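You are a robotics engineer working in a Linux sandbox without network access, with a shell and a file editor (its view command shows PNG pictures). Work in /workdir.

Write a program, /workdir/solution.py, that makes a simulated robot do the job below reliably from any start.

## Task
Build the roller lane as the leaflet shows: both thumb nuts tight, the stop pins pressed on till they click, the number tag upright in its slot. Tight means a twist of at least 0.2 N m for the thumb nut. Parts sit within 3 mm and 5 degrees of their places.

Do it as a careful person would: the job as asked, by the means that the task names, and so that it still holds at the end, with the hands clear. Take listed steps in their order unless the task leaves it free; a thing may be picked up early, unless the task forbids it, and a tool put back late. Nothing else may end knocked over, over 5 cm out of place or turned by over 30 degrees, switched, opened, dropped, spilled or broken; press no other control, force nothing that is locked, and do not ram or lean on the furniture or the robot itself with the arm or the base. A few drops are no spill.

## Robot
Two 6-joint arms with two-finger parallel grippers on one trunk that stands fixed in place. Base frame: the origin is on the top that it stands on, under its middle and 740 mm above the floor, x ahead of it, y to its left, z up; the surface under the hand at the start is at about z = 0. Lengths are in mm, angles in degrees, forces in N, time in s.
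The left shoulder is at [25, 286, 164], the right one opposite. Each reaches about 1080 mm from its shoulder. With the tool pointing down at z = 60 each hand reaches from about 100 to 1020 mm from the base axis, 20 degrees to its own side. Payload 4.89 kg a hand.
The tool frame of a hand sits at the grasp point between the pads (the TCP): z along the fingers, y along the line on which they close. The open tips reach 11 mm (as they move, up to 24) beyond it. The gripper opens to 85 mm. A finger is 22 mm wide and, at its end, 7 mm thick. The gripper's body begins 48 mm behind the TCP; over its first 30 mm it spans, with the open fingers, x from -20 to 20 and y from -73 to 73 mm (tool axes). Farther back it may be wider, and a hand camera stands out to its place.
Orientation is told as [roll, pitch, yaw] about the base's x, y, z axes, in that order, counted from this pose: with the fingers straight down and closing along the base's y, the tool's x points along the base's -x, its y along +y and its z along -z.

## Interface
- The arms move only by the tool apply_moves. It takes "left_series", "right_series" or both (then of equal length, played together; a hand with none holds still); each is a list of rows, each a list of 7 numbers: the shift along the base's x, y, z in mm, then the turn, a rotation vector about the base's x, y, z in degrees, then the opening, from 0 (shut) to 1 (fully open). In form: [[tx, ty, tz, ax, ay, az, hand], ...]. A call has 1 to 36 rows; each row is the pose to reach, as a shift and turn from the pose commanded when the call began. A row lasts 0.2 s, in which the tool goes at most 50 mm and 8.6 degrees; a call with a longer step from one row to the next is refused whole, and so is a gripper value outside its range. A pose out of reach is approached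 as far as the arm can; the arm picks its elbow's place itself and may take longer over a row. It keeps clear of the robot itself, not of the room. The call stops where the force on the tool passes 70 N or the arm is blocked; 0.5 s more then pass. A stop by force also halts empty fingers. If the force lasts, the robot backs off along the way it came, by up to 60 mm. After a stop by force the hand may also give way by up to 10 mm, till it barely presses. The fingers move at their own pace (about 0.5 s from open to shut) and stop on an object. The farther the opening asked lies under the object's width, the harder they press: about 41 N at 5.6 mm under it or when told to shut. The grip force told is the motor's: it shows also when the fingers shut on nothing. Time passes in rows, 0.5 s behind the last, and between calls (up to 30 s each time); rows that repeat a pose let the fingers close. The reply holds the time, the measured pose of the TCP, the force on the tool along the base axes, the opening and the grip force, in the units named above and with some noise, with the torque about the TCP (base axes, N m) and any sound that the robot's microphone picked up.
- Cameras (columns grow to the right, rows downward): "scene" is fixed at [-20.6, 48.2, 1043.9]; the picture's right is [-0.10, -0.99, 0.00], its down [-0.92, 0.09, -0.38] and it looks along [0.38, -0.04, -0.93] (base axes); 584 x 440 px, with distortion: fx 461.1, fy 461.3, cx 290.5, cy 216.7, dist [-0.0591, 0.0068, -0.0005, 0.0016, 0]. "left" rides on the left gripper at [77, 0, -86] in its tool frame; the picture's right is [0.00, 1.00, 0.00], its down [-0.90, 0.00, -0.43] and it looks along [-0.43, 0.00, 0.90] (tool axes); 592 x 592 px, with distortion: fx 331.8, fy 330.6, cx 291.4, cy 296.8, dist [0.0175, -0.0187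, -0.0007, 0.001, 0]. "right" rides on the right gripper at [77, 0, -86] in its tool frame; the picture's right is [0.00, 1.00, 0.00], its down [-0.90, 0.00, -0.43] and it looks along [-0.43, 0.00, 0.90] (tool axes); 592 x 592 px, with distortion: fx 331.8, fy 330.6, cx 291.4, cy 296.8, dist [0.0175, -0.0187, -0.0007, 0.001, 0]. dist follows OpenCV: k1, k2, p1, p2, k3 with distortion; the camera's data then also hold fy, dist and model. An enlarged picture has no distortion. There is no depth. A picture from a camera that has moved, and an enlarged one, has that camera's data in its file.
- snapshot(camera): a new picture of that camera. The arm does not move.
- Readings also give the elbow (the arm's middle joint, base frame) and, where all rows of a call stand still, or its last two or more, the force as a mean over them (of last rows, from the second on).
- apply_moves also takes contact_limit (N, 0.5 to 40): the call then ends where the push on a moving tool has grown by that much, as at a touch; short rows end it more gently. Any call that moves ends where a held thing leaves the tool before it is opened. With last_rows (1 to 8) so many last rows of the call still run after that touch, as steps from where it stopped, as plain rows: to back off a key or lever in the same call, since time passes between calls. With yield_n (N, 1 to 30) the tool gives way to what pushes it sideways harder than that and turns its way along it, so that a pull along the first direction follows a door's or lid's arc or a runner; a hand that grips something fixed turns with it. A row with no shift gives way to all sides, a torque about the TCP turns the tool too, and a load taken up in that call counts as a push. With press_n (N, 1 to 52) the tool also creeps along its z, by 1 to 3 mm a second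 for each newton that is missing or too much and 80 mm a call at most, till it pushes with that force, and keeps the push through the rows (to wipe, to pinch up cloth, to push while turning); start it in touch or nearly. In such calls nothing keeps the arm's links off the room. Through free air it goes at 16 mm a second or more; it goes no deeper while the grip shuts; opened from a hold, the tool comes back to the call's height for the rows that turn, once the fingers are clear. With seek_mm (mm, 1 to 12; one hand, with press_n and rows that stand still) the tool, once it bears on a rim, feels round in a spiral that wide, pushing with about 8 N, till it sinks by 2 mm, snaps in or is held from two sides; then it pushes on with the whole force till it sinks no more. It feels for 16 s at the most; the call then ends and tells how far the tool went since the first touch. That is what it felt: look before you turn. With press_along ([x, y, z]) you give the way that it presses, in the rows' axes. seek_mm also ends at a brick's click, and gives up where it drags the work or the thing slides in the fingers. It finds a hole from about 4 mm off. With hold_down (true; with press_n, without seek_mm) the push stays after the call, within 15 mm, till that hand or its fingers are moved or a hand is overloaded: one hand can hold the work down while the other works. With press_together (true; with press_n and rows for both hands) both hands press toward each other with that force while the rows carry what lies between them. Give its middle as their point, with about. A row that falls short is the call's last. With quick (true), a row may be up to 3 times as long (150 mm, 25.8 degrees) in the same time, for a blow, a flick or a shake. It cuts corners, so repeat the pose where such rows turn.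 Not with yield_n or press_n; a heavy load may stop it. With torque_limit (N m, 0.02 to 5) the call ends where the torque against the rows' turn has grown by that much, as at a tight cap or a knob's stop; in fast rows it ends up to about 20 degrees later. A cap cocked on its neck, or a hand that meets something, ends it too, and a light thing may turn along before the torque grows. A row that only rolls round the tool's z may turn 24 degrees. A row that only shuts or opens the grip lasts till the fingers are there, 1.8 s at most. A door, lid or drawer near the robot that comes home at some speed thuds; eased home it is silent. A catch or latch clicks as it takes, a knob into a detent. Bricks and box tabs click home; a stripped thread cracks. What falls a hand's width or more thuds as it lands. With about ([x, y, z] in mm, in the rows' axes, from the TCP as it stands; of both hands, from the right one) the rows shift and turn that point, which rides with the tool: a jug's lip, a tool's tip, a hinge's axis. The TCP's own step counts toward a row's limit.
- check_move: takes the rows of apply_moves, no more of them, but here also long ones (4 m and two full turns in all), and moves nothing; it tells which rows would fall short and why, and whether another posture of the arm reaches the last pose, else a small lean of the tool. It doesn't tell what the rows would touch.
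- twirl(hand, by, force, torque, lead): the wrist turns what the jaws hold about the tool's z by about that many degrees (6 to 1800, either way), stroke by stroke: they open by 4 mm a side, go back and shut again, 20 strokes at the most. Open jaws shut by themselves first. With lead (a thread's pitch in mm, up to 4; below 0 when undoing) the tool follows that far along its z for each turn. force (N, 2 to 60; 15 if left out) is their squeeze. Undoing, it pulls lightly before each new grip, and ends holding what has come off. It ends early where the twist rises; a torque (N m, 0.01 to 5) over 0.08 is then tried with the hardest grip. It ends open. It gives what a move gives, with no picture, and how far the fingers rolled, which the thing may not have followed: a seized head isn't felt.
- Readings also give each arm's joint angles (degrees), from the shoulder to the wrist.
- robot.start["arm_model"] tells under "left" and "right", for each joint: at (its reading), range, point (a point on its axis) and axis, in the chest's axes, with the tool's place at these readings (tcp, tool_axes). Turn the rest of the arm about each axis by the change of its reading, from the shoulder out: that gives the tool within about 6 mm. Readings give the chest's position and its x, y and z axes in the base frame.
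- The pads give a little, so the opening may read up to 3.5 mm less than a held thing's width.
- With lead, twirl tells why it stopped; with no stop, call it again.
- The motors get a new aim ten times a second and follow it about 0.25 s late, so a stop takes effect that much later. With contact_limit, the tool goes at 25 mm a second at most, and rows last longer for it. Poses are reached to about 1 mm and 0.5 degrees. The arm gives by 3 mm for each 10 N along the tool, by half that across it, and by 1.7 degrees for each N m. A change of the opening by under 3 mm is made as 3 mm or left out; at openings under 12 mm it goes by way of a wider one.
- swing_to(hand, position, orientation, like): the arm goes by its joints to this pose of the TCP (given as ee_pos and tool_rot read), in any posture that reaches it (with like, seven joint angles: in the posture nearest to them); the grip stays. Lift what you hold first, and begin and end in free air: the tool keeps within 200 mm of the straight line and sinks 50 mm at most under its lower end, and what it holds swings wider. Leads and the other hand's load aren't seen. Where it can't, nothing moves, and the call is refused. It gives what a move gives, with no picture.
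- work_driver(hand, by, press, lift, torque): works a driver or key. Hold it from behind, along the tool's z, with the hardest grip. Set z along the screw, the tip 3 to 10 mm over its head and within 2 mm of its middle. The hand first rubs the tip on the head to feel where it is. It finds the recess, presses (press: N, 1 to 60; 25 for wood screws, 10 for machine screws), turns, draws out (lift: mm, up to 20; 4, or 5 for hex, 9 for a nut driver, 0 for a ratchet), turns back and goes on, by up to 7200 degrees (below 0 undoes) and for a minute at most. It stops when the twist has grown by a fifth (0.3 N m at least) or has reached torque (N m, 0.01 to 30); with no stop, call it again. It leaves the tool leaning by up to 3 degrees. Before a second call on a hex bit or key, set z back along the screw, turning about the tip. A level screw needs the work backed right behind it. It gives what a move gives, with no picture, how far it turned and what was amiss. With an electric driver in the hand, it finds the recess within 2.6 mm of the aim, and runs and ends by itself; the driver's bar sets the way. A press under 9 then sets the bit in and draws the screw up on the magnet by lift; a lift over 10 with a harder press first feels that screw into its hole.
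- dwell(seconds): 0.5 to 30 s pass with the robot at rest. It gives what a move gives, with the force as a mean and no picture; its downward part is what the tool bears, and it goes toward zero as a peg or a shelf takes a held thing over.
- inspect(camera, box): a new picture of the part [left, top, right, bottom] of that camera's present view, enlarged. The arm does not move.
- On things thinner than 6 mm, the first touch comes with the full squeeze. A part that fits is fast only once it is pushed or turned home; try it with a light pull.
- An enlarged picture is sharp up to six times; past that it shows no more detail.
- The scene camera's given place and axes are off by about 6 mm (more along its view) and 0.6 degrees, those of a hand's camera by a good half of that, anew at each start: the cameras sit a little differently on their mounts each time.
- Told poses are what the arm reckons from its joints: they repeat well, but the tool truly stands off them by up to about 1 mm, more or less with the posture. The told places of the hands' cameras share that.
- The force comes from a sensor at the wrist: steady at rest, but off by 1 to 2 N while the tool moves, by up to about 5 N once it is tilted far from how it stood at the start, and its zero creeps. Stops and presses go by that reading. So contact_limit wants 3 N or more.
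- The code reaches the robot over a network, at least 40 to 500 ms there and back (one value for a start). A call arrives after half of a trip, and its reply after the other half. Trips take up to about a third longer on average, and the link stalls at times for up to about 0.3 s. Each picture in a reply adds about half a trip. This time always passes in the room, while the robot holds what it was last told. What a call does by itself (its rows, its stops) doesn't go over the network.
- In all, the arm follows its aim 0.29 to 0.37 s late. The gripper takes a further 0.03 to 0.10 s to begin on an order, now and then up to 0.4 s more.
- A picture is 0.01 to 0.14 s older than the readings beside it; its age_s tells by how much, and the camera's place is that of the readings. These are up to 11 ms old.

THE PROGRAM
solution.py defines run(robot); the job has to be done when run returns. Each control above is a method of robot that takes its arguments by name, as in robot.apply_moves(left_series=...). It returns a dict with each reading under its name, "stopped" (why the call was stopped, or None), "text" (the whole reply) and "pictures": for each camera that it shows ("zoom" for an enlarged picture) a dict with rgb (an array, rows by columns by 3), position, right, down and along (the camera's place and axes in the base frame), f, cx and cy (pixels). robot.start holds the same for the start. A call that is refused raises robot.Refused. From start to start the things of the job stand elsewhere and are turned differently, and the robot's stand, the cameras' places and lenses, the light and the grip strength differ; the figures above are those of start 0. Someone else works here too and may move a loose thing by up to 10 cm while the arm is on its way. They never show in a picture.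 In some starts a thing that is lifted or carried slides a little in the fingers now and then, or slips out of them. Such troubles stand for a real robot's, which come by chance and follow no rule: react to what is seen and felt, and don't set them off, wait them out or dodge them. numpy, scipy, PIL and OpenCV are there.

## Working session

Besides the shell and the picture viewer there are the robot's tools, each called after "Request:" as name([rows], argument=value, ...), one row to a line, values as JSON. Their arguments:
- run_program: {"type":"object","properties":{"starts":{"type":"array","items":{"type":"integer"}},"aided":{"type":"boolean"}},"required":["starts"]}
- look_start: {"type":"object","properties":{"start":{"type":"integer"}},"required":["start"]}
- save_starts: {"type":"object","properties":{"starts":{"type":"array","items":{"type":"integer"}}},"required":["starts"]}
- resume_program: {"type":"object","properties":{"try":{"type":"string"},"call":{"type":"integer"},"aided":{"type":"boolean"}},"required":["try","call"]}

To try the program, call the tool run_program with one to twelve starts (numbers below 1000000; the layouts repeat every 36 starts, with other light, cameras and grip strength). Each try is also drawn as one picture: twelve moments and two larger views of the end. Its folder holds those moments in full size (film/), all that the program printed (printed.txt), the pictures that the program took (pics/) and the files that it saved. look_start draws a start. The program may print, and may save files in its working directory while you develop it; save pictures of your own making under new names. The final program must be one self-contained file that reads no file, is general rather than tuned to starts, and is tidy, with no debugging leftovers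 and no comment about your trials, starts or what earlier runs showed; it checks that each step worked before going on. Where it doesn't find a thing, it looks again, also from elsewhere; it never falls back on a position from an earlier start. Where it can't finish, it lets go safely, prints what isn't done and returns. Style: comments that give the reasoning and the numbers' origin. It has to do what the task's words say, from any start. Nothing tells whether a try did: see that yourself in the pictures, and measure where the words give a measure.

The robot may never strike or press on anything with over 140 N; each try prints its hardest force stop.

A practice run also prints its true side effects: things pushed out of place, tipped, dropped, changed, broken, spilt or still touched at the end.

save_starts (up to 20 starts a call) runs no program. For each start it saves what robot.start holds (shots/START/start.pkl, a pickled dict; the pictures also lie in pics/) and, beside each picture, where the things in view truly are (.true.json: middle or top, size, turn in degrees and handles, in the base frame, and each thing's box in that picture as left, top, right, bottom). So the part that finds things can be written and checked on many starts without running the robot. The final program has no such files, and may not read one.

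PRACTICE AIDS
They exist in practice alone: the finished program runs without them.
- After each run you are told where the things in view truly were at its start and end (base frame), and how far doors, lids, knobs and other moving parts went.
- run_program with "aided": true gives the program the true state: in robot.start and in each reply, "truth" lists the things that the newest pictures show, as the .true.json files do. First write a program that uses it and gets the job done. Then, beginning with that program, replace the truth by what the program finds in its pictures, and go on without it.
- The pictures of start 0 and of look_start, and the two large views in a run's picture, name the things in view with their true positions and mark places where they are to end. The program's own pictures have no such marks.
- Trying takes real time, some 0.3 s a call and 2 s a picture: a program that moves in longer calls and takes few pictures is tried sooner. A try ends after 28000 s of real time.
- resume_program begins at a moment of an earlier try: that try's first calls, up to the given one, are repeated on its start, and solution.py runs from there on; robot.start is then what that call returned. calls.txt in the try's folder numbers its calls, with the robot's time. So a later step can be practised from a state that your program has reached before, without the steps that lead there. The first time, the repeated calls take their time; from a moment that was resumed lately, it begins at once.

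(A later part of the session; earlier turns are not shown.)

```bash
cd /workdir && cat src/d_arm.py src/f_room.py
```

```text
# ----------------------------------------------------------------------------------------------
# The arms: kinematics, the room that they take up, and moves.
# ----------------------------------------------------------------------------------------------

DOWN = np.diag([-1.0, 1.0, -1.0])  # the tool's axes at roll = pitch = yaw = 0
WIDEST = 85.0
NO_LOAD = np.zeros((0, 4))

# From robot.start["arm_model"]: upper arm, forearm, the wrist's two offsets, wrist to TCP. The
# joint ranges are the told ones less a few degrees; the fifth joint's is kept off the wrist's
# singular ends, and the elbow's off the stretched arm.
UPPER, FORE, ASIDE, AHEAD, HAND = 425.0, 392.0, 134.0, 100.0, 242.0
JOINT_LOW = np.array([-167, -92, 14, -63, 20, -171])
JOINT_HIGH = np.array([167, 109, 161, 200, 160, 171])
FOLDED = np.array([-10.0, 70, 60, 90])  # joints 2 to 5 with the hand drawn in, 540 mm up
FARTHEST_BACK = -165  # the first joint of a parked arm

# The camera post between the arms, as rods (two ends and a radius): its foot and its pole. The
# bracket on it counts as a thing in the room, since the robot doesn't keep clear of it by itself.
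POST = [((0, 0, 0), (0, 0, 30), 42), ((0, 0, 70), (-165, 0, 780), 15), ((-165, 0, 780), (-165, 0, 1100), 15)]
BRACKET = Shape(1)
BRACKET.box(-125, 71, -33, 33, 84, 110)
# Each arm's base overhangs the table, and low parts may lie partly under it.
BASE_RADIUS = 104.0
OVERHANG = Shape(1)
OVERHANG.drum((0, 0, 65), 60, BASE_RADIUS, outlines=False)


def tip_depth(opening):
    """How far the fingertips reach beyond the TCP: they swing on links 57 mm long."""
    return 24 - (57 - np.sqrt(57 ** 2 - (opening / 2 - 6) ** 2))


def hand_balls(opening):
    """Balls (x, y, z, radius, in tool axes) that cover the fingers, the gripper, its camera and the last joint."""
    w, tip = opening / 2, tip_depth(opening)
    balls = [(0, 0, z, 40) for z in (-125, -165, -205)] + [(0, 0, z, 46) for z in (-240, -272)]
    balls += [(0, 0, -70, 23), (-42, 0, -102, 24), (48, 0, -108, 18), (82, 0, -100, 25)]
    for g in SIDES:
        balls += [(x, g * (w + 3.5), tip - z, 3.5) for x in (-7.5, 0, 7.5) for z in (3.5, 12, 24)]
        balls += [(x, g * (w + 8), tip - z, 6) for x in (-5, 5) for z in (13, 24, 35)]
        balls += [(0, g * (w + 19), tip - 52, 15), (0, g * 28, -72, 23), (0, g * (47 + w / 6), -75, 19)]
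    return np.array(balls, float)


def hand_shape(opening):
    """The gripper as boxes in tool axes, for what it hides from its own camera."""
    w, tip = opening / 2, tip_depth(opening)
    s = Shape(1)
    s.box(-30, 30, -42, 42, -150, -50)
    for g in SIDES:
        s.box(-11, 11, g * w, g * (w + 7), tip - 38, tip)
        s.box(-12, 12, g * (w + 6), g * (w + 15), tip - 45, tip - 5)
        s.box(-19, 19, g * min(w, 8), g * (w + 16), -60, tip - 41)
        s.box(-15, 15, g * (w + 5), g * (w + 34), tip - 62, tip - 37)
        s.box(-15, 15, g * 30, g * 75, -95, tip - 50)
    return s


def rod_shape(a, b, radius):
    """A rod as a shape and its pose, a little thicker than it is."""
    a, b = np.ravel(a).astype(float), np.ravel(b).astype(float)
    s = Shape(1)
    s.drum((0, 0, 0), norm(b - a) + 1.5 * radius, radius + 8, outlines=False)
    return s, pose((a + b) / 2, Rotation.align_vectors([b - a], [EZ])[0].as_matrix())


def rod_distance(points, a, b):
    """Distance of points from the line piece a to b."""
    along = b - a
    t = np.clip(((points - a) * along).sum(-1) / (along * along).sum(-1), 0, 1)
    return norm(points - a - t[..., None] * along)


def straight(A, B, step=40.0, swing=7.5):
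    """Poses on the straight way from A to B, within what a row may do (50 mm, 8.6 degrees)."""
    mm, degrees = gap(A, B)
    count = int(max(1, np.ceil(mm / step), np.ceil(degrees / swing)))
    whole = rotvec(B[:3, :3] @ A[:3, :3].T)
    return [pose(A[:3, 3] + (B[:3, 3] - A[:3, 3]) * k / count, rot(whole * k / count) @ A[:3, :3])
            for k in range(1, count + 1)]


def raised(T, height):
    return shift(z=height) @ T


class Arm:
    def __init__(self, robot, name):
        self.robot, self.name = robot, name
        self.side = -1 if name == "left" else 1
        self.shoulder = np.array(robot.start["arm_model"][name]["point"][0]) + robot.start["chest position"]
        self.base = self.shoulder * (1, 1, 0)
        self.table = 0.0  # the table's height as the arm reckons it; all poses count from there
        self.heard = ""  # the sounds since this was last cleared
        self.read(robot.start)
        self.aim = self.at  # the pose last commanded, from which rows count
        self.asked = min(self.opening, WIDEST)
        self.camera = inv(self.at) @ View(robot.start["pictures"][name]).told
        self.mount_error = np.eye(4)
        self.calibrated = False
        self.thing = self.grip = self.held = None  # what it holds, how, and its pose in tool axes
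        self.mat = None  # the mat's colour in its camera
        self.parked = np.r_[-20 if name == "left" else -60, FOLDED, 0]  # until the room is known

    def read(self, reply):
        def value(key):
            return np.array(reply[f"{self.name}_{key}"], float)

        axes = Rotation.from_euler("xyz", value("tool_rot"), degrees=True).as_matrix() @ DOWN
        self.at = pose(value("ee_pos") - self.table * EZ, axes)
        self.q = np.delete(value("joint angles"), 2)  # the third reading is no joint
        self.force, self.torque = value("wrist_force"), value("ft_torque")
        self.opening = float(value("opening"))
        self.stopped = reply.get("stopped") or ""
        self.heard += str(reply.get("heard") or "")

    @property
    def load(self):
        """Balls in tool axes along the held thing."""
        if not self.thing:
            return NO_LOAD
        low, high = self.thing.shape.low, self.thing.shape.high
        radius = min((high - low)[::2]) / 2
        ys = np.linspace(low[1] + radius, high[1] - radius, int((high[1] - low[1]) / 20) + 1)
        return np.c_[apply(self.held, [(0, y, low[2] + radius) for y in ys]), np.full(len(ys), radius)]

    def calibrate(self, mount_error, table):
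        self.mount_error, self.table, self.calibrated = mount_error, table, True
        self.at, self.aim = raised(self.at, -table), raised(self.aim, -table)

    def links(self, q):
        """For rows of joint angles: the tool poses, and the links as rods from the base outward."""
        q1, q2, q3, q4, q5, q6 = np.radians(np.atleast_2d(q)).T[..., None]
        out = np.cos(self.side * q1) * EX + np.sin(self.side * q1) * EY
        aside = self.side * np.cross(EZ, out)

        def leaning(angle):
            return np.sin(angle) * out + np.cos(angle) * EZ

        shoulder = self.shoulder + 0 * out
        elbow = shoulder + UPPER * leaning(q2)
        wrist = elbow + FORE * leaning(q2 + q3)
        ahead = leaning(q2 + q3 - q4 + np.pi / 2)
        flange = wrist + ASIDE * aside + AHEAD * ahead
        z = leaning(q2 + q3 - q4 + np.pi) * np.sin(q5) + aside * np.cos(q5)
        x = -ahead * np.cos(q6) - self.side * np.cross(z, ahead) * np.sin(q6)
        tools = np.tile(np.eye(4), (len(z), 1, 1))
        tools[:, :3] = np.stack([x, np.cross(z, x), z, flange + HAND * z], -1)
        rods = [(self.base + 0 * out, shoulder + 20 * EZ, 60),
                (shoulder + 38 * aside, shoulder + 158 * aside, 60),
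                (shoulder + 138 * aside, elbow + 138 * aside, 50),
                (elbow + 27 * aside, elbow + 147 * aside, 55),
                (elbow + 7 * aside, wrist + 7 * aside, 38),
                (wrist - 13 * aside, wrist + 127 * aside, 40),
                (flange - 110 * ahead, flange + 10 * ahead, 40)]
        return tools, rods

    def joints(self, tools):
        """Joint angles (elbow up) for tool poses; rows of NaN where the arm can't take them."""
        tools = np.reshape(tools, (-1, 4, 4))
        x, z = tools[:, :3, 0], tools[:, :3, 2]
        d = tools[:, :3, 3] - HAND * z - self.shoulder
        with np.errstate(invalid="ignore"):
            bearing = np.arctan2(d[:, 1], d[:, 0]) - self.side * np.arcsin(ASIDE / norm(d[:, :2]))
            out = np.cos(bearing)[:, None] * EX + np.sin(bearing)[:, None] * EY
            lean = np.arctan2(-(z * out).sum(1), -z[:, 2])
            ahead = np.cos(lean)[:, None] * out - np.sin(lean)[:, None] * EZ
            far, high = ((d - AHEAD * ahead) * out).sum(1), (d - AHEAD * ahead)[:, 2]
            q3 = np.arccos((far ** 2 + high ** 2 - UPPER ** 2 - FORE ** 2) / (2 * UPPER * FORE))
            q2 = np.arctan2(far, high) - np.arctan2(FORE * np.sin(q3), UPPER + FORE * np.cos(q3))
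            q5 = np.arccos(self.side * (z * np.cross(EZ, out)).sum(1))
            q6 = np.arctan2(-self.side * (z * np.cross(ahead, x)).sum(1), -(ahead * x).sum(1))
            q = np.degrees(np.c_[self.side * bearing, q2, q3, q2 + q3 - lean, q5, q6])
            q[:, 0] = wrap(q[:, 0])
            q[~((q > JOINT_LOW) & (q < JOINT_HIGH)).all(1)] = np.nan
        return q

    def send(self, poses, opening=None, **limits):
        """One call through these poses. True if the tool got to the last one unhindered."""
        if opening is not None:
            self.asked = float(np.clip(opening, 0, WIDEST))
        rows = [[*map(float, T[:3, 3] - self.aim[:3, 3]), *map(float, rotvec(T[:3, :3] @ self.aim[:3, :3].T)),
                 self.asked / WIDEST] for T in poses]
        self.read(self.robot.apply_moves(**{self.name + "_series": rows}, **limits))
        mm, degrees = gap(self.at, poses[-1])
        arrived = not self.stopped and mm < 4 and degrees < 2
        # After a stop or a row that fell short, the robot counts on from where the tool is.
        self.aim = poses[-1] if arrived else self.at
        if "left the tool" in self.stopped:
            raise Trouble("it slipped out of the fingers")
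        return arrived

    def follow(self, poses, opening=None, **limits):
        # 20 rows turn by less than half a turn, so that a rotation vector still tells the way.
        return all(self.send(poses[k:k + 20], opening, **limits) for k in range(0, len(poses), 20))

    def go(self, T, opening=None, step=40.0, **limits):
        return self.follow(straight(self.aim, T, step) + [T], opening, **limits)

    def swing(self, postures):
        """Through these joint postures, as rows that are each as long as a row may be."""
        fine = self.links(sweep([self.q] + list(postures), 0.5))[0]
        rows = [self.aim]
        for T, following in zip(fine, fine[1:]):
            mm, degrees = gap(rows[-1], following)
            if mm > 42 or degrees > 7.5:
                rows.append(T)
        return self.follow(rows[1:] + [fine[-1]] * 2)

    def set_opening(self, opening):
        self.send([self.aim], opening)
        self.send([self.aim] * 2)


def sweep(postures, step):
    """Joint angles on the way through these postures, at most step degrees apart."""
    legs = [np.linspace(a, b, int(np.abs(b - a).max() / step) + 2) for a, b in zip(postures, postures[1:])]
    return np.vstack(legs)


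def tool_axes(yaw, pitch=0.0):
    return rot((0, 0, yaw)) @ rot((0, pitch, 0)) @ DOWN
# ----------------------------------------------------------------------------------------------
# The room: what the arms keep clear of, and routes between postures.
# ----------------------------------------------------------------------------------------------

CELL = 5.0
GRID_X, GRID_Y = np.arange(-200, 900, CELL), np.arange(-1000, 900, CELL)
GRID = np.stack(np.meshgrid(GRID_X, GRID_Y, [0.0], indexing="ij"), -1)[:, :, 0]
LEVELS = np.r_[30:130:10, 150, 175, 200, 240, 280]  # a leaflet is 265 high


def cells(points):
    """The indices of the grid's cells under these points."""
    return tuple(np.clip(np.round((points[..., k] - line[0]) / CELL).astype(int), 0, len(line) - 1)
                 for k, line in enumerate((GRID_X, GRID_Y)))


class Room:
    def __init__(self, arms):
        self.arms = arms
        self.things = []  # the kit's things that have been found
        self.wall = 630.0  # until it is seen: no nearer than the leaflet's stand
        self.table = np.zeros(GRID.shape[:2], bool)  # the cells that lie on it
        self.set_heights(np.full(GRID.shape[:2], LEVELS[-1]))

    def set_heights(self, heights):
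        """Keep, for each level, how far each cell is from foreign things that reach that level."""
        self.heights = heights
        lower = np.r_[0, LEVELS[:-1]]
        apart = [cv2.distanceTransform((heights <= h).astype(np.uint8), cv2.DIST_L2, 5) for h in lower]
        self.clutter = np.clip(np.stack(apart, -1) - 0.5, 0, 200) * CELL

    def map_out(self, views):
        """Whatever is neither bare mat nor part of the kit is in the way."""
        def disc(mm):
            return cv2.getStructuringElement(cv2.MORPH_ELLIPSE, (round(mm / CELL),) * 2)

        def opened(mask, kernel):
            return cv2.morphologyEx(mask.astype(np.uint8), cv2.MORPH_OPEN, kernel) > 0

        mat = opened(np.max([view.lookup(("mat",), GRID)[0] for view in views], 0) > 0.6, disc(15))
        self.wall = GRID_X[mat.sum(1) > 10].max()  # the table's far edge
        table = np.zeros(mat.shape, np.uint8)
        cv2.fillConvexPoly(table, cv2.convexHull(cv2.findNonZero(mat.astype(np.uint8))), 1)
        self.table = table > 0
        # Just beyond the table's near and right edges there is air.
        air = (table == 0) & (cv2.dilate(table, disc(405)) > 0) & (GRID[..., :2] < 0).any(-1)
        free = mat | air | (norm(GRID) < 75)
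        for arm in self.arms:
            free |= norm(GRID - arm.base) < BASE_RADIUS
        for thing in self.things:  # with the strip that it hides or shades
            free |= thing.covers(GRID, 6 + 0.5 * thing.shape.high[2])
        # Slim things lie low. Broad ones, and what no view shows, may be as high as a leaflet.
        taken = cv2.medianBlur((~free).astype(np.uint8), 3)
        heights = np.where(opened(taken, disc(55)), LEVELS[-1], 30 * cv2.dilate(taken, disc(15)))
        # Only leaflets reach back that far from a straight front, and they lean back by 25 degrees.
        depth = np.zeros(mat.shape)
        for i in range(1, len(depth)):
            depth[i] = (depth[i - 1] + CELL) * taken[i]
        leaflets = opened(taken, np.ones((round(175 / CELL), 1), np.uint8)) & (GRID[..., 0] > self.wall - 340)
        self.set_heights(np.where(leaflets, np.minimum(heights, depth / np.tan(np.radians(25))), heights))
        for arm in self.arms:
            self.choose_parking(arm)

    def choose_parking(self, arm):
        """Turn the idle arm back only as far as its shoulder, 100 mm over the table, sweeps freely."""
        for bearing in np.arange(arm.parked[0], FARTHEST_BACK - 1, -5):
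            q = np.r_[bearing, FOLDED, 0]
            a, b, radius = arm.links(q)[1][1]
            if self.from_clutter(np.linspace(a[0], b[0], 3)[1:]).min() < radius + 20:
                break
            arm.parked = q

    def from_clutter(self, points):
        """Distance of points from foreign things, and from the wall less 25 mm for its unsure place."""
        over = np.maximum(points[:, 2:] - LEVELS, 0).astype(np.float32)
        return np.minimum(np.sqrt((self.clutter[cells(points)] ** 2 + over ** 2).min(1)), self.wall - 25 - points[:, 0])

    def bare(self, without):
        """For each cell, how far the bare table reaches around it."""
        free = self.table & (self.heights == 0) & (norm(GRID) > 75)
        for arm in self.arms:
            free &= norm(GRID - arm.base) > BASE_RADIUS
        for thing in self.things:
            if thing is not without:
                free &= ~thing.covers(GRID)
        return cv2.distanceTransform(free.astype(np.uint8), cv2.DIST_L2, 5) * CELL

    def from_things(self, points, without=()):
        """Distance of points from the table, the post's bracket, the arms' bases and the kit."""
        best = points[:, 2].copy()
        low = np.flatnonzero(best < 200)
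        without = [*without, *(arm.thing for arm in self.arms)]
        fixed = [(BRACKET, np.eye(4))] + [(OVERHANG, pose(arm.base)) for arm in self.arms]
        for shape, T in fixed + [(t.shape, t.at) for t in self.things if t not in without]:
            local = apply(inv(T), points[low])
            near = ((local > shape.low - 65) & (local < shape.high + 65)).all(1)
            if near.any():
                best[low[near]] = np.minimum(best[low[near]], shape.distance(local[near]))
        return best

    def clearance(self, arm, q, opening, load=NO_LOAD, without=(), other_parked=True):
        """For each posture, the mm to spare toward the robot itself, the kit, and foreign things.

        The robot ends its rows up to 30 mm short of the arm's own links (42 for the wrist), 25 mm
        short of the other arm and 15 mm short of the post, so these margins are taken off."""
        tools, rods = arm.links(q)
        balls = np.vstack([hand_balls(opening), load])
        hand = np.einsum("nij,kj->nki", tools[:, :3, :3], balls[:, :3]) + tools[:, None, :3, 3]

        def beads(some):
            return (np.concatenate([np.linspace(a, b, 6, axis=1) for a, b, _ in some], 1),
                    np.repeat([r for _, _, r in some], 6))

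        def spare(points, sizes, others, margin):
            return np.min([(rod_distance(points, np.reshape(a, (-1, 1, 3)), np.reshape(b, (-1, 1, 3)))
                            - sizes).min(1) - r for a, b, r in others], 0) - margin

        other = next(a for a in self.arms if a is not arm)
        far_tool, far_rods = other.links(other.parked if other_parked else other.q)
        far_rods.append((apply(far_tool[0], (0, 0, -200)), apply(far_tool[0], (0, 0, -50)), 100))
        links, wrists, held = beads(rods[2:]), beads(rods[5:]), (hand, balls[:, 3])
        body = np.min([spare(*held, rods[:3], 30), spare(*wrists, rods[:3], 42), spare(*held, rods[4:5], 15),
                       spare(*held, POST, 15), spare(*links, POST, 25),
                       spare(*held, far_rods, 25), spare(*links, far_rods, 30)], 0)
        points, sizes = np.concatenate([hand, wrists[0]], 1), np.r_[balls[:, 3], wrists[1]]
        distances = self.from_things(points.reshape(-1, 3), without), self.from_clutter(points.reshape(-1, 3))
        return np.stack([body] + [(d.reshape(len(tools), -1) - sizes).min(1) for d in distances], -1)

    def route(self, arm, goal):
        """Postures that lead to the goal posture through free air, or None."""
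        def spare(q):
            return self.clearance(arm, q, arm.asked, arm.load, other_parked=False)

        ends = np.array([arm.q, goal])
        at_ends = spare(ends)

        def free(way):
            for step in (12, 2):
                q = sweep([arm.q, *way], step)
                # These margins cover the corners that the arm cuts. Ends that are nearer to something
                # have to be left at once: by 1 mm more for each degree on the way.
                apart = np.abs(q[:, None] - ends).max(-1)[..., None]
                if (spare(q) < np.minimum((8, 25, 25), (at_ends - 3 + apart * (0.3, 1, 1)).min(1))).any():
                    return False
            return True

        def ways():
            yield [goal]
            tools = arm.links(ends)[0]
            for height in (40, 100, 180, 260, 340):
                top = min(tools[:, 2, 3]) + height
                lifted = arm.joints([raised(T, max(top - T[2, 3], 0)) for T in tools])
                lifted = [q for q in lifted if not np.isnan(q).any()]
                yield [*lifted, goal]
                # Turning the hand before, or after, the way across keeps a long load off the post.
                yield from ([*lifted[:1], np.r_[np.mean(ends[:, :5], 0), q[5]], *lifted[1:], goal] for q in ends)
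            folded = [np.r_[q[0], FOLDED, q[5]] for q in ends]
            yield from ([folded[0], goal], [folded[1], goal], [*folded, goal])
            random = np.random.default_rng(0)
            for _ in range(300):
                via = np.linspace(*ends, 4)[1:3] + random.normal(0, (20, 15, 20, 20, 15, 30)) - (0, 10, 10, 20, 0, 0)
                yield [*np.clip(via, JOINT_LOW, JOINT_HIGH), goal]

        return next((way for way in ways() if free(way)), None)
```

```bash
cd /workdir && cat src/g_plan.py src/h_eyes.py
```

```text
# ----------------------------------------------------------------------------------------------
# Choosing an arm and a grip.
# ----------------------------------------------------------------------------------------------

TILTS = (0, 10, -10, 20, -20, 30, -30, 40, -40)  # about the closing line, to reach beside the robot's own links
CRUISE = 80.0  # a carried thing's underside passes 14 mm over the studs, the highest part of the kit
# Least clearance toward the robot, the kit and foreign things. The first and last may be below
# zero, since the robot's margins are mostly smaller than allowed for and the map errs to safety.
LEAST = np.array([-15, 0, -10])
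HALF_FINGER = 11.0


class Grip:
    """A way to hold a kind of thing; `tool` is the tool's pose in the thing's own axes."""

    def __init__(self, kind, tips, axes, cost=0.0):
        self.kind, self.cost = kind, cost
        self.width = kind.shape.extent(axes[:, 1])
        self.opening = self.width + kind.slack
        self.tool = pose(tips - tip_depth(self.width) * axes[:, 2], axes)


def grips(kind, before, after):
    """Grips, the best first, that take a thing from one way of resting to another."""
    ups, found = (before[2, :3], after[2, :3]), []
    if before is after is kind.rests[0]:
        for tilt, (spin, slide, rise) in itertools.product(TILTS, [(0, 0, 0), *kind.others]):
            height = max(kind.tips + rise, kind.floor + HALF_FINGER * abs(np.sin(np.radians(tilt))))
            cost = abs(tilt) / 10 + abs(slide) / 30 + rise / 4 + spin / 45
            found.append(Grip(kind, (0, slide, height), tool_axes(90 + spin, tilt), cost))
        return sorted(found, key=lambda grip: grip.cost)
    # A fallen thing is turned about the closing line, by a hand that leans half that far at either
    # end. If it is only to be moved, as when it has rolled up to something, more grips will do.
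    across = EX if abs(ups[0][2]) > 0.9 else unit(np.cross(ups[0], EZ))
    ways = itertools.product((across, np.cross(ups[0], across)), (0, 6, -6)) if before is after else [(across, 0)]
    for (closing, slide), lean, side in itertools.product(ways, (0, 8, -8, 20, -20, 35, -35), SIDES):
        along = rot(lean * closing) @ -unit(sum(ups))
        axes = np.c_[np.cross(side * closing, along), side * closing, along]
        tips = kind.shape.middle + 7 * along + slide * np.cross(ups[0], closing)
        for up in ups:
            floor = kind.floor if up[2] > 0.99 else kind.shape.lowest(up)
            tips = tips + up * max(floor + HALF_FINGER * abs(axes[:, 0] @ up) - tips @ up, 0)
        if kind.shape.extent(closing) + kind.slack < WIDEST and max(along @ up for up in ups) < -0.3:
            found.append(Grip(kind, tips, axes, abs(lean) / 10 + abs(slide) / 10))
    return sorted(found, key=lambda grip: grip.cost)


def lift_for(kind, at):
    return max(CRUISE - at[2, 3] - kind.shape.lowest(at[2, :3]), 25)


@dataclass
class Plan:
    cost: float
    arm: Arm
    thing: Thing
    grip: Grip
    start: np.ndarray  # the thing's pose where it lies, turned as the grip needs it
    end: np.ndarray  # and where it is to go
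    stroke: float = 0.0  # how far the hand can turn a nut from there
    final: bool = True  # else it only goes to another spot on the table


class Planner:
    def __init__(self, room):
        self.room = room
        self.barred = []  # (arm, tool pose) that didn't work out

    def costs(self, arm, thing, places, grip):
        """What it costs to come down on the thing at each of these poses; infinite if the hand can't."""
        heights = np.linspace(0, lift_for(thing.kind, places[0]), 4)
        q = arm.joints([raised(P @ grip.tool, h) for P in places for h in heights]).reshape(len(places), -1, 6)
        cost = np.full(len(places), np.inf)
        reached = np.ptp(q, axis=1).max(1) < 60
        for by, T in self.barred:
            if by is arm:
                reached &= [np.hypot(*gap(P @ grip.tool, T)) > 5 for P in places]
        if reached.any():
            spare = self.room.clearance(arm, q[reached].reshape(-1, 6), grip.opening, without=[thing])
            spare = spare.reshape(-1, len(heights), 3).min(1)
            cramped = np.maximum((20, 6, 8) - spare, 0) @ (1 / 8, 1 / 2, 1 / 4) + abs(q[reached, 0, 5]) / 400
            cost[reached] = np.where((spare > LEAST).all(1), cramped, np.inf)
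        return cost

    def best_turn(self, arm, thing, at, grip):
        """Of the poses that are the same to the thing, the cheapest for this grip: (cost, pose)."""
        places = [at @ turn(z=angle) for angle in (thing.kind.turns if abs(at[2, 2]) > 0.9 else [0])]
        cost = self.costs(arm, thing, places, grip)
        return cost.min(), places[cost.argmin()]

    def best_stroke(self, arm, nut, at, grip):
        """Where the hand turns a nut clockwise most freely: (cost, first pose, degrees)."""
        step, longest = 7.5, 18
        places = [at @ turn(z=-step * k) for k in range(round(360 / step) + longest)]
        cost = self.costs(arm, nut, places, grip)
        wrist = arm.joints([P @ grip.tool for P in places])[:, 5]
        cost[1:][abs(np.diff(wrist)) > 180] = np.inf  # the wrist can't pass its end
        best, k, n = min((cost[k:k + n + 1].max() + 3 * (longest / n - 1), k, n)
                         for n in range(4, longest + 1) for k in range(len(places) - longest))
        return best, places[k], n * step

    def direct(self, thing, at, target, arms):
        """The cheapest way to take the thing from `at` to the target in one grip, or None.

        arms: {arm: what using it costs}."""
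        kind, best = thing.kind, None
        upright, rest = kind.rests[0], kind.rest_of(at)
        if rest is not upright and kind is not TAG:  # only a tag can't be stood on the table first
            return None
        for grip in grips(kind, rest, upright)[:1 if kind is NUT else None]:
            for arm, extra in arms.items():
                if best and best.cost <= grip.cost + extra:
                    continue
                first, start = self.best_turn(arm, thing, at, grip)
                if first < np.inf:
                    second, *end = (self.best_stroke if kind is NUT else self.best_turn)(arm, thing, target, grip)
                    cost = first + second + grip.cost + extra
                    if cost < (best.cost if best else np.inf):
                        best = Plan(cost, arm, thing, grip, start, *end)
        return best

    def spots(self, arm, thing, grip, rest):
        """(cost, pose) on the bare table at which this arm can lay the thing down, the best first."""
        bare, shape = self.room.bare(thing), thing.shape
        outline = np.array([(x, y, z) for x in (shape.low[0], shape.high[0]) for z in (shape.low[2], shape.high[2])
                            for y in np.linspace(shape.low[1], shape.high[1], 9)])
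        middles = GRID[::8, ::8][(bare[::8, ::8] > 25) & (GRID[::8, ::8, 0] > 100)]
        # Room around it counts most, then nearness to the line on which both arms work best.
        extras = abs(middles[:, 0] - 400) / 150 + abs(middles[:, 1]) / 300 + norm(middles - thing.middle) / 400
        found = []
        for middle, extra in zip(middles, extras):
            places = [flat(*middle, yaw) @ rest for yaw in range(0, 360, 30)]
            free = np.array([bare[cells(apply(P, outline))].min() for P in places])
            cramped = np.where(free > 15, np.maximum(70 - free, 0) / 15, np.inf)
            found.append((extra + cramped.min(), places, extra + cramped))
        best = []
        for _, places, cost in sorted(found, key=lambda spot: spot[0])[:60]:
            cost = cost + self.costs(arm, thing, places, grip)
            if cost.min() < np.inf:
                best.append((cost.min(), places[cost.argmin()]))
        return sorted(best, key=lambda spot: spot[0])

    def takes(self, thing, at, arms, turning):
        """(cost, arm, grip, start, next rest) for all ways to take the thing up and, if wanted,
        turn it toward upright by a quarter turn at most."""
        kind = thing.kind
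        before = after = kind.rest_of(at)
        if turning:
            after = kind.rests[0] if before[2, 2] > -0.5 else kind.rest_of(turn(*ON_SIDE))
        found = []
        for grip, (arm, extra) in itertools.product(grips(kind, before, after), arms.items()):
            cost, start = self.best_turn(arm, thing, at, grip)
            if cost < np.inf:
                found.append((cost + grip.cost + extra, arm, grip, start, after))
        return sorted(found, key=lambda way: way[0])

    def by_table(self, thing, target, arms):
        """A move to a spot on the table from which the thing can go on, or None."""
        def onward(at):
            if thing.kind is TAG or at[2, 2] > 0.9:
                plan = self.direct(thing, at, target, arms)
                return plan.cost if plan else np.inf
            return min((way[0] for way in self.takes(thing, at, arms, True)), default=np.inf)

        ways = [(way[0] + 4 * (not turning), *way[1:]) for turning in (False, True)[:1 if thing.kind is TAG else 2]
                for way in self.takes(thing, thing.at, arms, turning)[:3]]
        for cost, arm, grip, start, rest in sorted(ways, key=lambda way: way[0]):
            ends = [(here + onward(end), end) for here, end in self.spots(arm, thing, grip, rest)[:8]]
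            total, end = min(ends, key=lambda spot: spot[0], default=(np.inf, None))
            if total < np.inf:
                return Plan(cost, arm, thing, grip, start, end, final=False)
        return None

    def plan(self, things, target, arms):
        """The next move that brings one of these things to the target or nearer to it, or None."""
        plans = [plan for plan in (self.direct(thing, thing.at, target, arms) for thing in things) if plan]
        plans = plans or [plan for plan in (self.by_table(thing, target, arms) for thing in things) if plan]
        return min(plans, key=lambda plan: plan.cost, default=None)


# ----------------------------------------------------------------------------------------------
# Finding and measuring things with the hands' cameras.
# ----------------------------------------------------------------------------------------------

# Overviews from 500 mm up, as the camera's x and y and the tool's yaw and pitch. Each shows the
# half of the table below it that the gripper doesn't hide; the second set fills in from other sides.
OVERVIEWS = [{"left": [(330, -100, -90, 25), (330, 200, -90, 25), (410, 330, 0, 22), (380, 250, 90, 25)],
              "right": [(340, -400, -90, 25), (340, -330, 90, 25), (330, 30, 90, 25)]},
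             {"left": [(450, 100, 0, 22), (300, 100, 180, 22), (330, 380, -90, 25)],
              "right": [(340, -560, -90, 25), (410, -330, 0, 22), (450, -100, 0, 22), (300, -330, 180, 22)]}]

MID_TABLE = np.array([300.0, -200.0])  # the middle of the part of the table that the arms reach
EDGES_FIT = 0.35  # of a part that is there, half or more of the edges fit; of an empty place, a quarter


def patches(views, kind, near, radius, taken, count):
    """(score, pose) for the places on the table whose colour and size best fit this kind of thing."""
    found = spot(views, kind.colour, kind.size, kind.level, near, radius, taken)
    return [(score, flat(x, y, 0, yaw)) for score, x, y, yaw in itertools.islice(found, count)]


def find_trough(views, kind, near, radius, taken):
    """(merit, pose) of the frame or the tray in overviews. A leaflet has the same size and many
    edges too, but only in the real thing do they fit sharply. Each view is fitted by itself, since
    the cameras may not be calibrated yet."""
    shape, found = kind.shape, [(0, None)]
    ways = [turn(z=angle) @ pose(-shape.middle * EX) for angle in ((0, 180) if kind is LANE else (0,))]
    for (score, patch), way in itertools.product(patches(views, kind, near, radius, taken, 3), ways):
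        T, _ = search(views, shape, patch @ way, (12, 12, 0, 0, 0, 3), (3, 3, 1, 1, 1, 1))
        fits = []
        for view in views:
            if len(view.visible_edges(shape, T)[0]) > len(shape.points) / 6:
                guess, _ = search([view], shape, T, (8, 8, 12, 0, 0, 1), (2, 2, 4, 1, 1, 1))
                fits.append(fit([view], shape, guess, (3, 3, 5, 0.5, 0.5, 1), (3, 2, 1.5))[1])
        T, _ = fit(views, shape, T, (5, 5, 0, 0, 0, 2), (4, 3, 2))
        found.append(((score + np.mean(sorted(fits)[-2:] or 0)) / 2, T))
    return max(found, key=lambda trough: trough[0])


def level_at(thing, T):
    """Axes at the middle of a thing at pose T: upright, and along its own x or y, whichever lies flatter."""
    return flat(*apply(T, thing.shape.middle), yaw_of(T if abs(T[2, 0]) < 0.7 else T @ turn(z=90)))


class Eyes:
    def __init__(self, robot):
        self.robot = robot
        self.arms = [Arm(robot, "left"), Arm(robot, "right")]
        self.room = Room(self.arms)
        self.things = self.room.things
        self.frame = None
        self.arm = self.arms[1]  # the one at work; the other is parked

    def travel(self, arm, goal):
        """Through free air to a tool pose or a posture."""
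        q = goal if goal.ndim == 1 else arm.joints(goal)[0]
        way = None if np.isnan(q).any() else self.room.route(arm, q)
        if way is None:
            raise Trouble(f"no free way for the {arm.name} arm")
        if not arm.swing(way):
            raise Trouble(f"the {arm.name} arm didn't arrive ({arm.stopped or 'a row fell short'})")

    def park(self, arm):
        if np.abs(arm.q - arm.parked)[:5].max() > 3:
            self.travel(arm, np.r_[arm.parked[:5], arm.q[5]])

    def switch_to(self, arm):
        self.park(next(a for a in self.arms if a is not arm))
        self.arm = arm

    def look(self, arm):
        if arm.thing:
            arm.thing.at = arm.at @ arm.held
        picture = self.robot.snapshot(camera=arm.name)["pictures"][arm.name]
        blockers = [(hand_shape(arm.opening), arm.at)] + [(OVERHANG, pose(a.base)) for a in self.arms]
        blockers += [rod_shape(*rod) for rod in POST + [rod for a in self.arms for rod in a.links(a.q)[1]]]
        return View(picture, arm.mount_error, arm.table, blockers, arm.mat, self.things)

    def overviews(self, places):
        views = []
        for arm in self.arms:
            self.switch_to(arm)
            own = []
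            for x, y, yaw, pitch in places[arm.name]:
                axes = tool_axes(yaw, pitch)
                try:
                    self.travel(arm, pose((x, y, 500) - axes @ arm.camera[:3, 3], axes))
                except Trouble:
                    continue
                own.append(self.look(arm))
            if own and arm.mat is None:
                arm.mat = mat_colour(own)
            for view in own:
                view.mat = arm.mat
            views += own
        return views

    def survey(self):
        for arm in self.arms:
            arm.go(raised(arm.at, max(440 - arm.at[2, 3], 0)), opening=0)
        views = []
        # A part in the open scores 0.5 to 0.9. With all views taken, less will do.
        for places, least in zip(OVERVIEWS, (0.45, 0.2)):
            views += self.overviews(places)
            missing = self.find_kit(views, least)
            if not missing:
                self.room.map_out(views)
                return
        raise Trouble("not found: " + ", ".join(missing))

    def find_kit(self, views, least):
        """Find all things of the kit in overviews; returns the names of those that aren't there."""
        self.things.clear()
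        for kind in (LANE, ROLLER_TRAY):
            merit, T = find_trough(views, kind, MID_TABLE, 700, self.things)
            if merit < least + 0.2:
                return [kind.name]
            self.things.append(Thing(kind, T))
        self.frame, tray = self.things
        missing = []
        for kind, count in ((HOLDER, 1), (READER, 1), (RAIL, 2), (BAR, 1), (NUT, 2), (PIN, 2)):
            found = [T for score, T in patches(views, kind, self.frame.middle, 650, self.things, count) if score > least]
            self.things += [Thing(kind, T) for T in found]
            missing += [kind.name] * (count - len(found))
        if not missing:
            self.fill(next(t for t in self.things if t.kind is HOLDER), [(TAG, *seats_in(HOLDER, TAG))])
            slots = seats_in(ROLLER_TRAY, ROLLER)
            darkest = np.argmax([share(views, "black", BRAKE.shape, tray.at @ slot) for slot in slots])
            self.fill(tray, [(BRAKE if k == darkest else ROLLER, slot) for k, slot in enumerate(slots)])
        return missing

    def fill(self, carrier, contents):
        for kind, place in contents:
            self.things.append(Thing(kind, carrier.at @ place))
            self.things[-1].carrier = carrier

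    def shift_with_contents(self, carrier, T):
        for thing in self.things:
            if thing.carrier is carrier:
                thing.at = T @ inv(carrier.at) @ thing.at
        carrier.at = T

    def around(self, arm, target, distance, count):
        """Postures, turned far from each other, that show the target well clear of the fingers."""
        sight = arm.camera[:3, :3] @ unit(np.array([0, -0.3, 1]))  # a third of the way up from the middle
        axes = np.array([tool_axes(yaw, pitch) for pitch in (-10, 10, 30) for yaw in range(0, 360, 15)])
        postures = arm.joints([pose(target - Q @ (arm.camera[:3, 3] + distance * sight), Q) for Q in axes])
        free = np.flatnonzero(~np.isnan(postures).any(1))
        if len(free):
            free = free[(self.room.clearance(arm, postures[free], arm.asked, arm.load) > (12, 30, 30)).all(1)]
        postures, axes = postures[free], axes[free].reshape(-1, 9)
        chosen = [np.argmin(norm(postures - arm.q))] if len(free) else []
        while len(chosen) < min(count, len(free)):
            chosen.append(np.argmax(np.min([norm(axes - axes[k]) for k in chosen], 0)))
        return sorted(postures[chosen], key=lambda q: q[5])

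    def look_around(self, target, distance, count):
        """Pictures of the target from different sides, from farther off where the room is tight."""
        for farther in (0, 60, 120):
            postures = self.around(self.arm, target, distance + farther, count)
            if len(postures) == count:
                break
        views = []
        for q in postures:
            try:
                self.travel(self.arm, q)
            except Trouble:
                continue
            views.append(self.look(self.arm))
        return views

    def calibrate(self):
        """The camera sits some mm off its told place. That shifts the frame differently in pictures
        from different sides, so five of them give both the camera's true place and the frame's."""
        views, matches = [], []
        for view in self.look_around(apply(self.frame.at, (-30, 0, 30)), 270, 5):
            view = view.among_things(but=self.frame)
            T, _ = search([view], FRAME, self.frame.at, (15, 15, 20, 0, 0, 2), (3, 3, 4, 1, 1, 1))
            T, quality = fit([view], FRAME, T, (4, 4, 6, 0.5, 0.5, 1), (3, 2, 1.2, 0.8))
            if quality > EDGES_FIT:
                views.append(view)
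                matches.append(view.match(FRAME, T, 1.0))
        if len(views) < 3:
            self.frame.lost = True
            raise Trouble("the frame isn't where it was")

        def misses(values):
            for view in views:
                view.at = view.told @ nudge(values[:6])
            return np.concatenate([v.misses(m, self.frame.at @ nudge(values[6:])) for v, m in zip(views, matches)])

        values = np.zeros(12)
        for reach in (30, 10, 3, 2, 1.5, 1):
            weights = np.concatenate([m[3] for m in matches])
            values = settle(misses, weights, values, (4, 4, 8, 0.5, 0.5, 0.5, 8, 8, 1, 0.15, 0.15, 2), reach / 3)
            misses(values)
            if reach < 10:
                matches = [view.match(FRAME, self.frame.at @ nudge(values[6:]), reach / 2) for view in views]
        T = self.frame.at @ nudge(values[6:])
        self.arm.calibrate(nudge(values[:6]), T[2, 3])
        self.shift_with_contents(self.frame, flat(*T[:2, 3], 0, yaw_of(T)))

    def measure(self, view, thing, T, span, spin):
        """The pose of a thing that rests near T, by its edges, and the share of them that fit."""
        spin = 0 if thing.kind.round and abs(T[2, 2]) > 0.9 else spin
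        views = [view.among_things(but=thing)]
        guesses = [T]
        # The second search is for a long thing whose end was hidden before.
        for spans in ((span, span, 0, 0, 0, spin), (0, round(thing.shape.high[1] / 2), 0, 0, 0, 0)):
            guesses.append(search(views, thing.shape, guesses[-1], spans, np.ones(6), level_at(thing, guesses[-1]))[0])
        return max((fit(views, thing.shape, G, (2, 2, 0.5, 0, 0, spin / 2), about=level_at(thing, G)) for G in guesses),
                   key=lambda found: found[1])

    def recognise(self, view, thing, T, span, spin):
        """Take the thing to rest near T if both its edges and its colour are there."""
        T, quality = self.measure(view, thing, T, span, spin)
        if quality < EDGES_FIT or not coloured([view.among_things(but=thing)], thing.kind, T):
            return False
        self.shift_with_contents(thing, T)
        return True

    def locate(self, view, thing):
        """Measure a thing where it should be, after what it sits in."""
        if thing.carrier:
            self.locate(view, thing.carrier)
        if self.recognise(view, thing, thing.at, *((5, 2) if thing.carrier or thing.examined else (12, 12))):
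            return
        if not thing.examined:  # several pictures are surer than one
            thing.lost = True
            raise Trouble(f"the {thing.kind.name} isn't where it was")

    def locate_frame(self, view):
        T, quality = self.measure(view, self.frame, flat(*self.frame.at[:2, 3], 0, yaw_of(self.frame.at)), 4, 1)
        if quality < EDGES_FIT:
            self.frame.lost = True
            raise Trouble("the frame isn't where it was")
        self.shift_with_contents(self.frame, T)

    def in_hand(self, view, thing):
        """Measure the held thing. It mostly sits as it lay, give or take some mm along its length;
        only a clearly better fit shows that it has slid down or swivelled between the pads."""
        arm, shape = self.arm, thing.shape
        pads = arm.at @ shift(z=tip_depth(arm.opening) - 7)
        lengthwise = pose(pads[:3, 3], np.c_[unit(np.cross(pads[:3, 1], EZ)), pads[:3, 1], EZ])
        lengthwise[:3, 2] = np.cross(lengthwise[:3, 0], lengthwise[:3, 1])
        best = (arm.at @ arm.held, -1.0)
        for spans, step, spread in (((6, 2, 0, 0, 0, 0), 0.5, (1, 1, 0.3, 0.1, 0.3, 0.3)),
                                    ((8, 0, 8, 0, 14, 0), 1, (1.5, 1, 1.5, 0.1, 2, 0.3)),
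                                    ((shape.high[1], 0, 0, 0, 0, 0), 1, (1, 1, 1, 0.1, 1, 0.3))):
            T, _ = search([view], shape, best[0], spans, np.full(6, step), lengthwise)
            found = fit([view], shape, T, spread, about=lengthwise)
            if found[1] > best[1] + 0.1:
                best = found
        if best[1] < EDGES_FIT:
            raise Trouble("it doesn't show in the fingers as it should")
        thing.at = best[0]
        arm.held = inv(arm.at) @ thing.at
```

```bash
cd /workdir && cat src/i_find.py
```

```text
# ----------------------------------------------------------------------------------------------
# Finding a thing again that has fallen or been moved, however it lies now.
# ----------------------------------------------------------------------------------------------

NEARBY = 130  # mm; someone may move a thing by 100
STEP = 3.0  # mm between the places that are tried
SLOPES = np.linspace(-0.3, 0.3, 21)  # along a thing that has one end up on something
# A pose's merit is the share of the edges that fit, and up to 0.3 more if the colour ends at the
# outline or the pose is one of the thing's seats. Other things' edges and colours can give 0.65.
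SURE, LIKELY = 0.68, 0.5
LEGIBLE = 0.55  # the tag's number correlates by 0.8 with its strokes, other patterns by 0.3


def relief(things, points):
    """The height of the table, or of what stands on it, at these points of the table."""
    top, levels = np.zeros(len(points)), np.arange(1, 80, 2)
    for thing in things:
        near = norm(points[:, :2] - thing.middle[:2]) < norm(thing.shape.high - thing.shape.low) / 2
        columns = apply(inv(thing.at), (points[near, None] + levels[:, None] * EZ).reshape(-1, 3))
        inside = thing.shape.distance(columns).reshape(-1, len(levels)) < 0
        top[near] = np.maximum(top[near], ((levels + 1) * inside).max(1))
    return top


def landings(views, kind, rest, middles, ground, count):
    """Let the thing come down on the ground at all these places, turned every way. Returns the poses
    at which its colour and its edges show best."""
    shape = kind.shape
    centred = pose(-rest[:3, :3] @ shape.middle, rest[:3, :3])
    half = np.array([shape.extent(axis) for axis in rest[:3, :3]]) / 2
    # Its underside, as the lowest point inside it over each of three rows of stations.
    columns = half * np.stack(np.meshgrid((-0.6, 0, 0.6), np.linspace(-0.95, 0.95, int(half[1] / 4) + 3),
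                                          np.linspace(-1, 1, 21), indexing="ij"), -1)
    inside = shape.distance(apply(inv(centred), columns.reshape(-1, 3))).reshape(columns.shape[:3]) < 0.1
    stations, underside = columns[:, :, 0] * (1, 1, 0), np.where(inside, columns[..., 2], np.inf).min(-1)
    core = half * [(x, y, 0.3) for x in (-0.5, 0.5) for y in (-0.6, -0.2, 0.2, 0.6)]
    upright = kind.round and abs(rest[2, 2]) > 0.9
    found = []
    for yaw in [0] if upright else np.arange(0, 360 if kind.round else 180, np.degrees(1.3 * STEP / half.max())):
        Q = rot((0, 0, yaw))
        needed = (ground(middles[:, None, None] + stations @ Q.T) - underside).max(1)
        heights = np.array([(needed - slope * stations[0, :, 1]).max(1) + 3 * abs(slope) for slope in SLOPES])
        slopes = SLOPES[heights.argmin(0)]
        places = middles + heights.min(0)[:, None] * EZ

        def laid(points):
            return places[:, None] + points @ Q.T + (slopes[:, None] * points[:, 1])[..., None] * EZ

        inner, seen = sum(view.lookup((kind.colour,), laid(core)).sum(2) for view in views)
        colour = inner / np.maximum(seen, 1.5 * len(core))
        keep = np.flatnonzero(colour > 0.35)
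        if len(keep) == 0:
            continue
        places, slopes, edges = places[keep], slopes[keep], np.zeros(len(keep))
        for view in views:
            T = pose(np.median(places, 0), Q) @ centred
            points, _, normals = view.own_edges(shape, T)
            every = len(points) // 60 + 1
            strength = view.edge_strength(view.project(laid(apply(centred, points[::every]))), normals[None, ::every], 2)
            edges += (strength / (strength + 2 * EDGE)).mean(1)
        score = edges * np.minimum(colour[keep], 0.8)
        found += [(score[k], pose(places[k], Q @ rot((np.degrees(np.arctan(slopes[k])), 0, 0))) @ centred)
                  for k in np.argsort(-score)[:20]]
    best = []
    for _, T in sorted(found, key=lambda landing: -landing[0]):
        if len(best) < count and not any(same_place(kind, T, other, 7) for other in best):
            best.append(T)
    return best


def same_place(kind, A, B, within):
    """Whether both ends of a thing lie that near at two poses, whichever end is which."""
    ends = kind.shape.middle + np.outer(SIDES, (EZ if kind.round else EY) * (kind.shape.high - kind.shape.middle))
    a, b = apply(A, ends), apply(B, ends)
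    return norm(a - b).max() < within or (not kind.round and norm(a - b[::-1]).max() < within)


def legibility(views, T):
    """How well the best view shows the number on a tag at this pose, as a correlation."""
    ink = np.zeros((18, 31), np.float32)
    cv2.polylines(ink, [np.int32(np.array(stroke) * (1, -1) + (15, 34)) for stroke in NUMBER], False, 1, 2)
    z, y = np.mgrid[36:14:-1, -17:18]  # 2 mm more all round
    best = 0
    for view in views:
        facing = unit(apply(inv(T), view.eye) - TAG.shape.middle)[0]
        face = apply(T, np.stack([2 + 0 * y, y, z], -1) * (np.sign(facing), np.sign(facing), 1))
        if abs(facing) > 0.15 and view.shows(face.reshape(-1, 3)).mean() > 0.8:
            # The slot shades the face from below, so each row counts from its own mean.
            seen, drawn = (image - image.mean(1, keepdims=True) for image in
                           (-view.lookup(("light",), face)[0], cv2.GaussianBlur(ink, (0, 0), 1)))
            best = max(best, cv2.matchTemplate(seen, drawn, cv2.TM_CCOEFF_NORMED).max())
    return best


class Finder(Eyes):
    def find(self, thing):
        """Look for a lost thing where it was last, and then all over the table."""
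        bulky = thing.kind in (LANE, ROLLER_TRAY)
        best = (0, None) if bulky else self.examine(thing, thing.middle)
        for places, enough in zip(OVERVIEWS, (SURE, LIKELY)):
            if best[0] > enough:
                break
            views = self.overviews(places)
            if bulky:
                best = find_trough(views, thing.kind, thing.middle, 2 * NEARBY, self.others(thing))
                continue
            for place in self.sightings(views, thing):
                if best[0] < SURE:
                    merit, T = self.examine(thing, place)
                    if merit > best[0] + 0.05:
                        best = merit, T
        if best[0] < LIKELY:
            raise Hopeless(f"the {thing.kind.name} isn't to be seen")
        self.take_note(thing, best[1])

    def others(self, thing):
        return [t for t in self.things if thing not in (t, t.carrier) and not t.lost]

    def sightings(self, views, thing):
        """Places worth a close look: patches of its colour, new ones first, and the frame and the tray."""
        kind, found = thing.kind, []
        for rest in kind.rests:
            size = np.round([kind.shape.extent(axis) for axis in rest[:3, :3]])
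            for score, x, y, _ in itertools.islice(spot(views, kind.colour, size[:2], 0.7 * size[2], thing.middle, 900,
                                                        self.others(thing)), 8):
                place = np.array([x, y, 0])
                if self.room.table[cells(place)]:
                    found.append((score * (0.5 if self.room.heights[cells(place)] else 1), place))
        places = []
        for _, place in sorted(found, key=lambda patch: -patch[0]):
            if len(places) < 3 and all(norm(place - other) > NEARBY / 2 for other in places):
                places.append(place)
        return places + [apply(t.at, (x, 0, 0)) for t in self.things for x in {LANE: (-110, 60), ROLLER_TRAY: (0,)}.get(t.kind, ())]

    def examine(self, thing, place):
        """Look at this place from three sides, with an arm that can: (merit, pose)."""
        target = place * (1, 1, 0) + 20 * EZ
        self.switch_to(max(self.arms, key=lambda arm: (len(self.around(arm, target, 260, 3)), arm is self.arm)))
        if not self.arm.calibrated:
            self.calibrate()
        views = [view.among_things(but=thing) for view in self.look_around(target, 260, 3)]
        return self.best_pose(views, thing, place) if len(views) > 1 else (0, None)

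    def best_pose(self, views, thing, place):
        """(merit, pose) for the way the thing most likely lies near this place."""
        kind, shape, others = thing.kind, thing.shape, self.others(thing)
        steps = np.arange(-NEARBY - shape.high[1], NEARBY + shape.high[1], STEP)
        grid = place * (1, 1, 0) + np.stack(np.meshgrid(steps, steps, [0], indexing="ij"), -1)[:, :, 0]
        heights = relief(others, grid.reshape(-1, 3)).reshape(grid.shape[:2])

        def ground(points):
            index = np.clip(((points - grid[0, 0]) / STEP + 0.5).astype(int), 0, len(steps) - 1)
            return heights[index[..., 0], index[..., 1]]

        middles = grid[norm(grid - place * (1, 1, 0)) < NEARBY]
        rests = kind.rests[:1] if kind is RAIL else kind.rests
        guesses = [T for rest in rests for T in landings(views, kind, rest, middles, ground, 4 + 4 // len(rests))]
        # The relief has no slots and holes, so these are tried by themselves, with the thing home or not.
        seats = [t.at @ seat for t in others for seat in seats_in(t.kind, kind)]
        seats = [T for T in seats if norm(T[:2, 3] - place[:2]) < NEARBY]
        guesses += [raised(T, height) for T in seats for height in np.arange(0, kind.entry, 14)]

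        def plausible(T):
            sunk = np.any([t.shape.distance(apply(inv(t.at) @ T, shape.core)) < -0.5 for t in others], 0)
            return (sunk.mean() < 0.2 and coloured(views, kind, T)
                    and not any(same_place(kind, T, felt, 3) for felt in thing.not_at))

        def merit(T, quality):
            if kind is TAG:
                return quality + 1.5 * (legibility(views, T) - LEGIBLE)
            seated = any(same_place(kind, T, seat, 3) for seat in seats)
            return quality + 0.3 * max(contrast(views, kind.colour, shape, T), 0.5 * seated)

        fits = [self.refine(views, thing, T) for T in guesses if plausible(T)]
        fits = [self.right_way_up(views, thing, *found) for found in fits]
        fits += [fit(views, shape, T, (1.5, 1.5, 1, 1, 1, 1), about=level_at(thing, T)) for T in seats if plausible(T)]
        return max([(0, None)] + [(merit(T, quality), T) for T, quality in fits if plausible(T)],
                   key=lambda found: found[0])

    def refine(self, views, thing, T):
        """Fit the thing's edges with all its motions free."""
        shape = thing.shape
        pitch = min(np.degrees(2 / max(shape.high - shape.middle)), 8)  # moves its ends by 2 mm
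        roll = 0 if shape is ROLLER.shape else 8
        for spans in ((0, 0, 8, 3 * pitch, 2 * roll, 0), (3, 3, 2, pitch, roll, pitch)):
            T, _ = search(views, shape, T, spans, (1.5, 1.5, 2, pitch, 8, pitch / 2), level_at(thing, T))
        return fit(views, shape, T, (2, 2, 2, pitch, roll, pitch), (2, 1.5, 1, 0.7), level_at(thing, T))

    def right_way_up(self, views, thing, T, quality):
        """A rail's outline is the same on its flank, and a tag's nearly so whichever edge is up.
        The holes and the number tell."""
        middle = pose(thing.shape.middle)
        if thing.kind is RAIL:
            holes = apply(T, [[(0, y, 14) for y in (-92, 0, 92)]])
            blue, seen = sum(view.lookup((RAIL.colour,), holes).sum((1, 2)) for view in views)
            if blue > 0.6 * max(seen, 1):
                return T @ middle @ turn(*ON_FLANK) @ inv(middle), quality
        if thing.kind is TAG and legibility(views, T) < LEGIBLE:
            turned = [T @ middle @ turn(x=angle) @ inv(middle) for angle in (90, 180, 270)]
            return self.refine(views, thing, max(turned, key=lambda P: legibility(views, P)))
        return T, quality

    def take_note(self, thing, T):
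        """Keep the pose that was found, less a tilt or a height over the table that is within its errors."""
        kind, shape = thing.kind, thing.shape
        if shape is ROLLER.shape:  # how it is rolled means nothing
            across = unit(np.cross(T[:3, 1], EZ))
            T = pose(T[:3, 3], np.c_[across, T[:3, 1], np.cross(across, T[:3, 1])])
        if kind.holds:  # its contents keep their ends
            T = min(T, T @ turn(z=180), key=lambda P: gap(P, thing.at)[1])
        if kind.round and abs(T[2, 2]) < 0.9:  # its own x lies level
            T = T @ turn(z=np.degrees(np.arctan2(-T[2, 0], T[2, 1])))
        rest = kind.rest_of(T)
        tilt, middle = np.cross(T[:3, :3] @ rest[2, :3], EZ), apply(T, shape.middle)
        over_table = middle[2] - apply(rest, shape.middle)[2]
        if over_table < 3 or norm(tilt) * max(shape.high - shape.middle) < 1.5:
            T = pose(middle, rot(np.degrees(tilt))) @ pose(-middle) @ T
        self.shift_with_contents(thing, raised(T, -over_table) if over_table < 3 else T)
        thing.lost, thing.examined, thing.carrier = False, True, None
```

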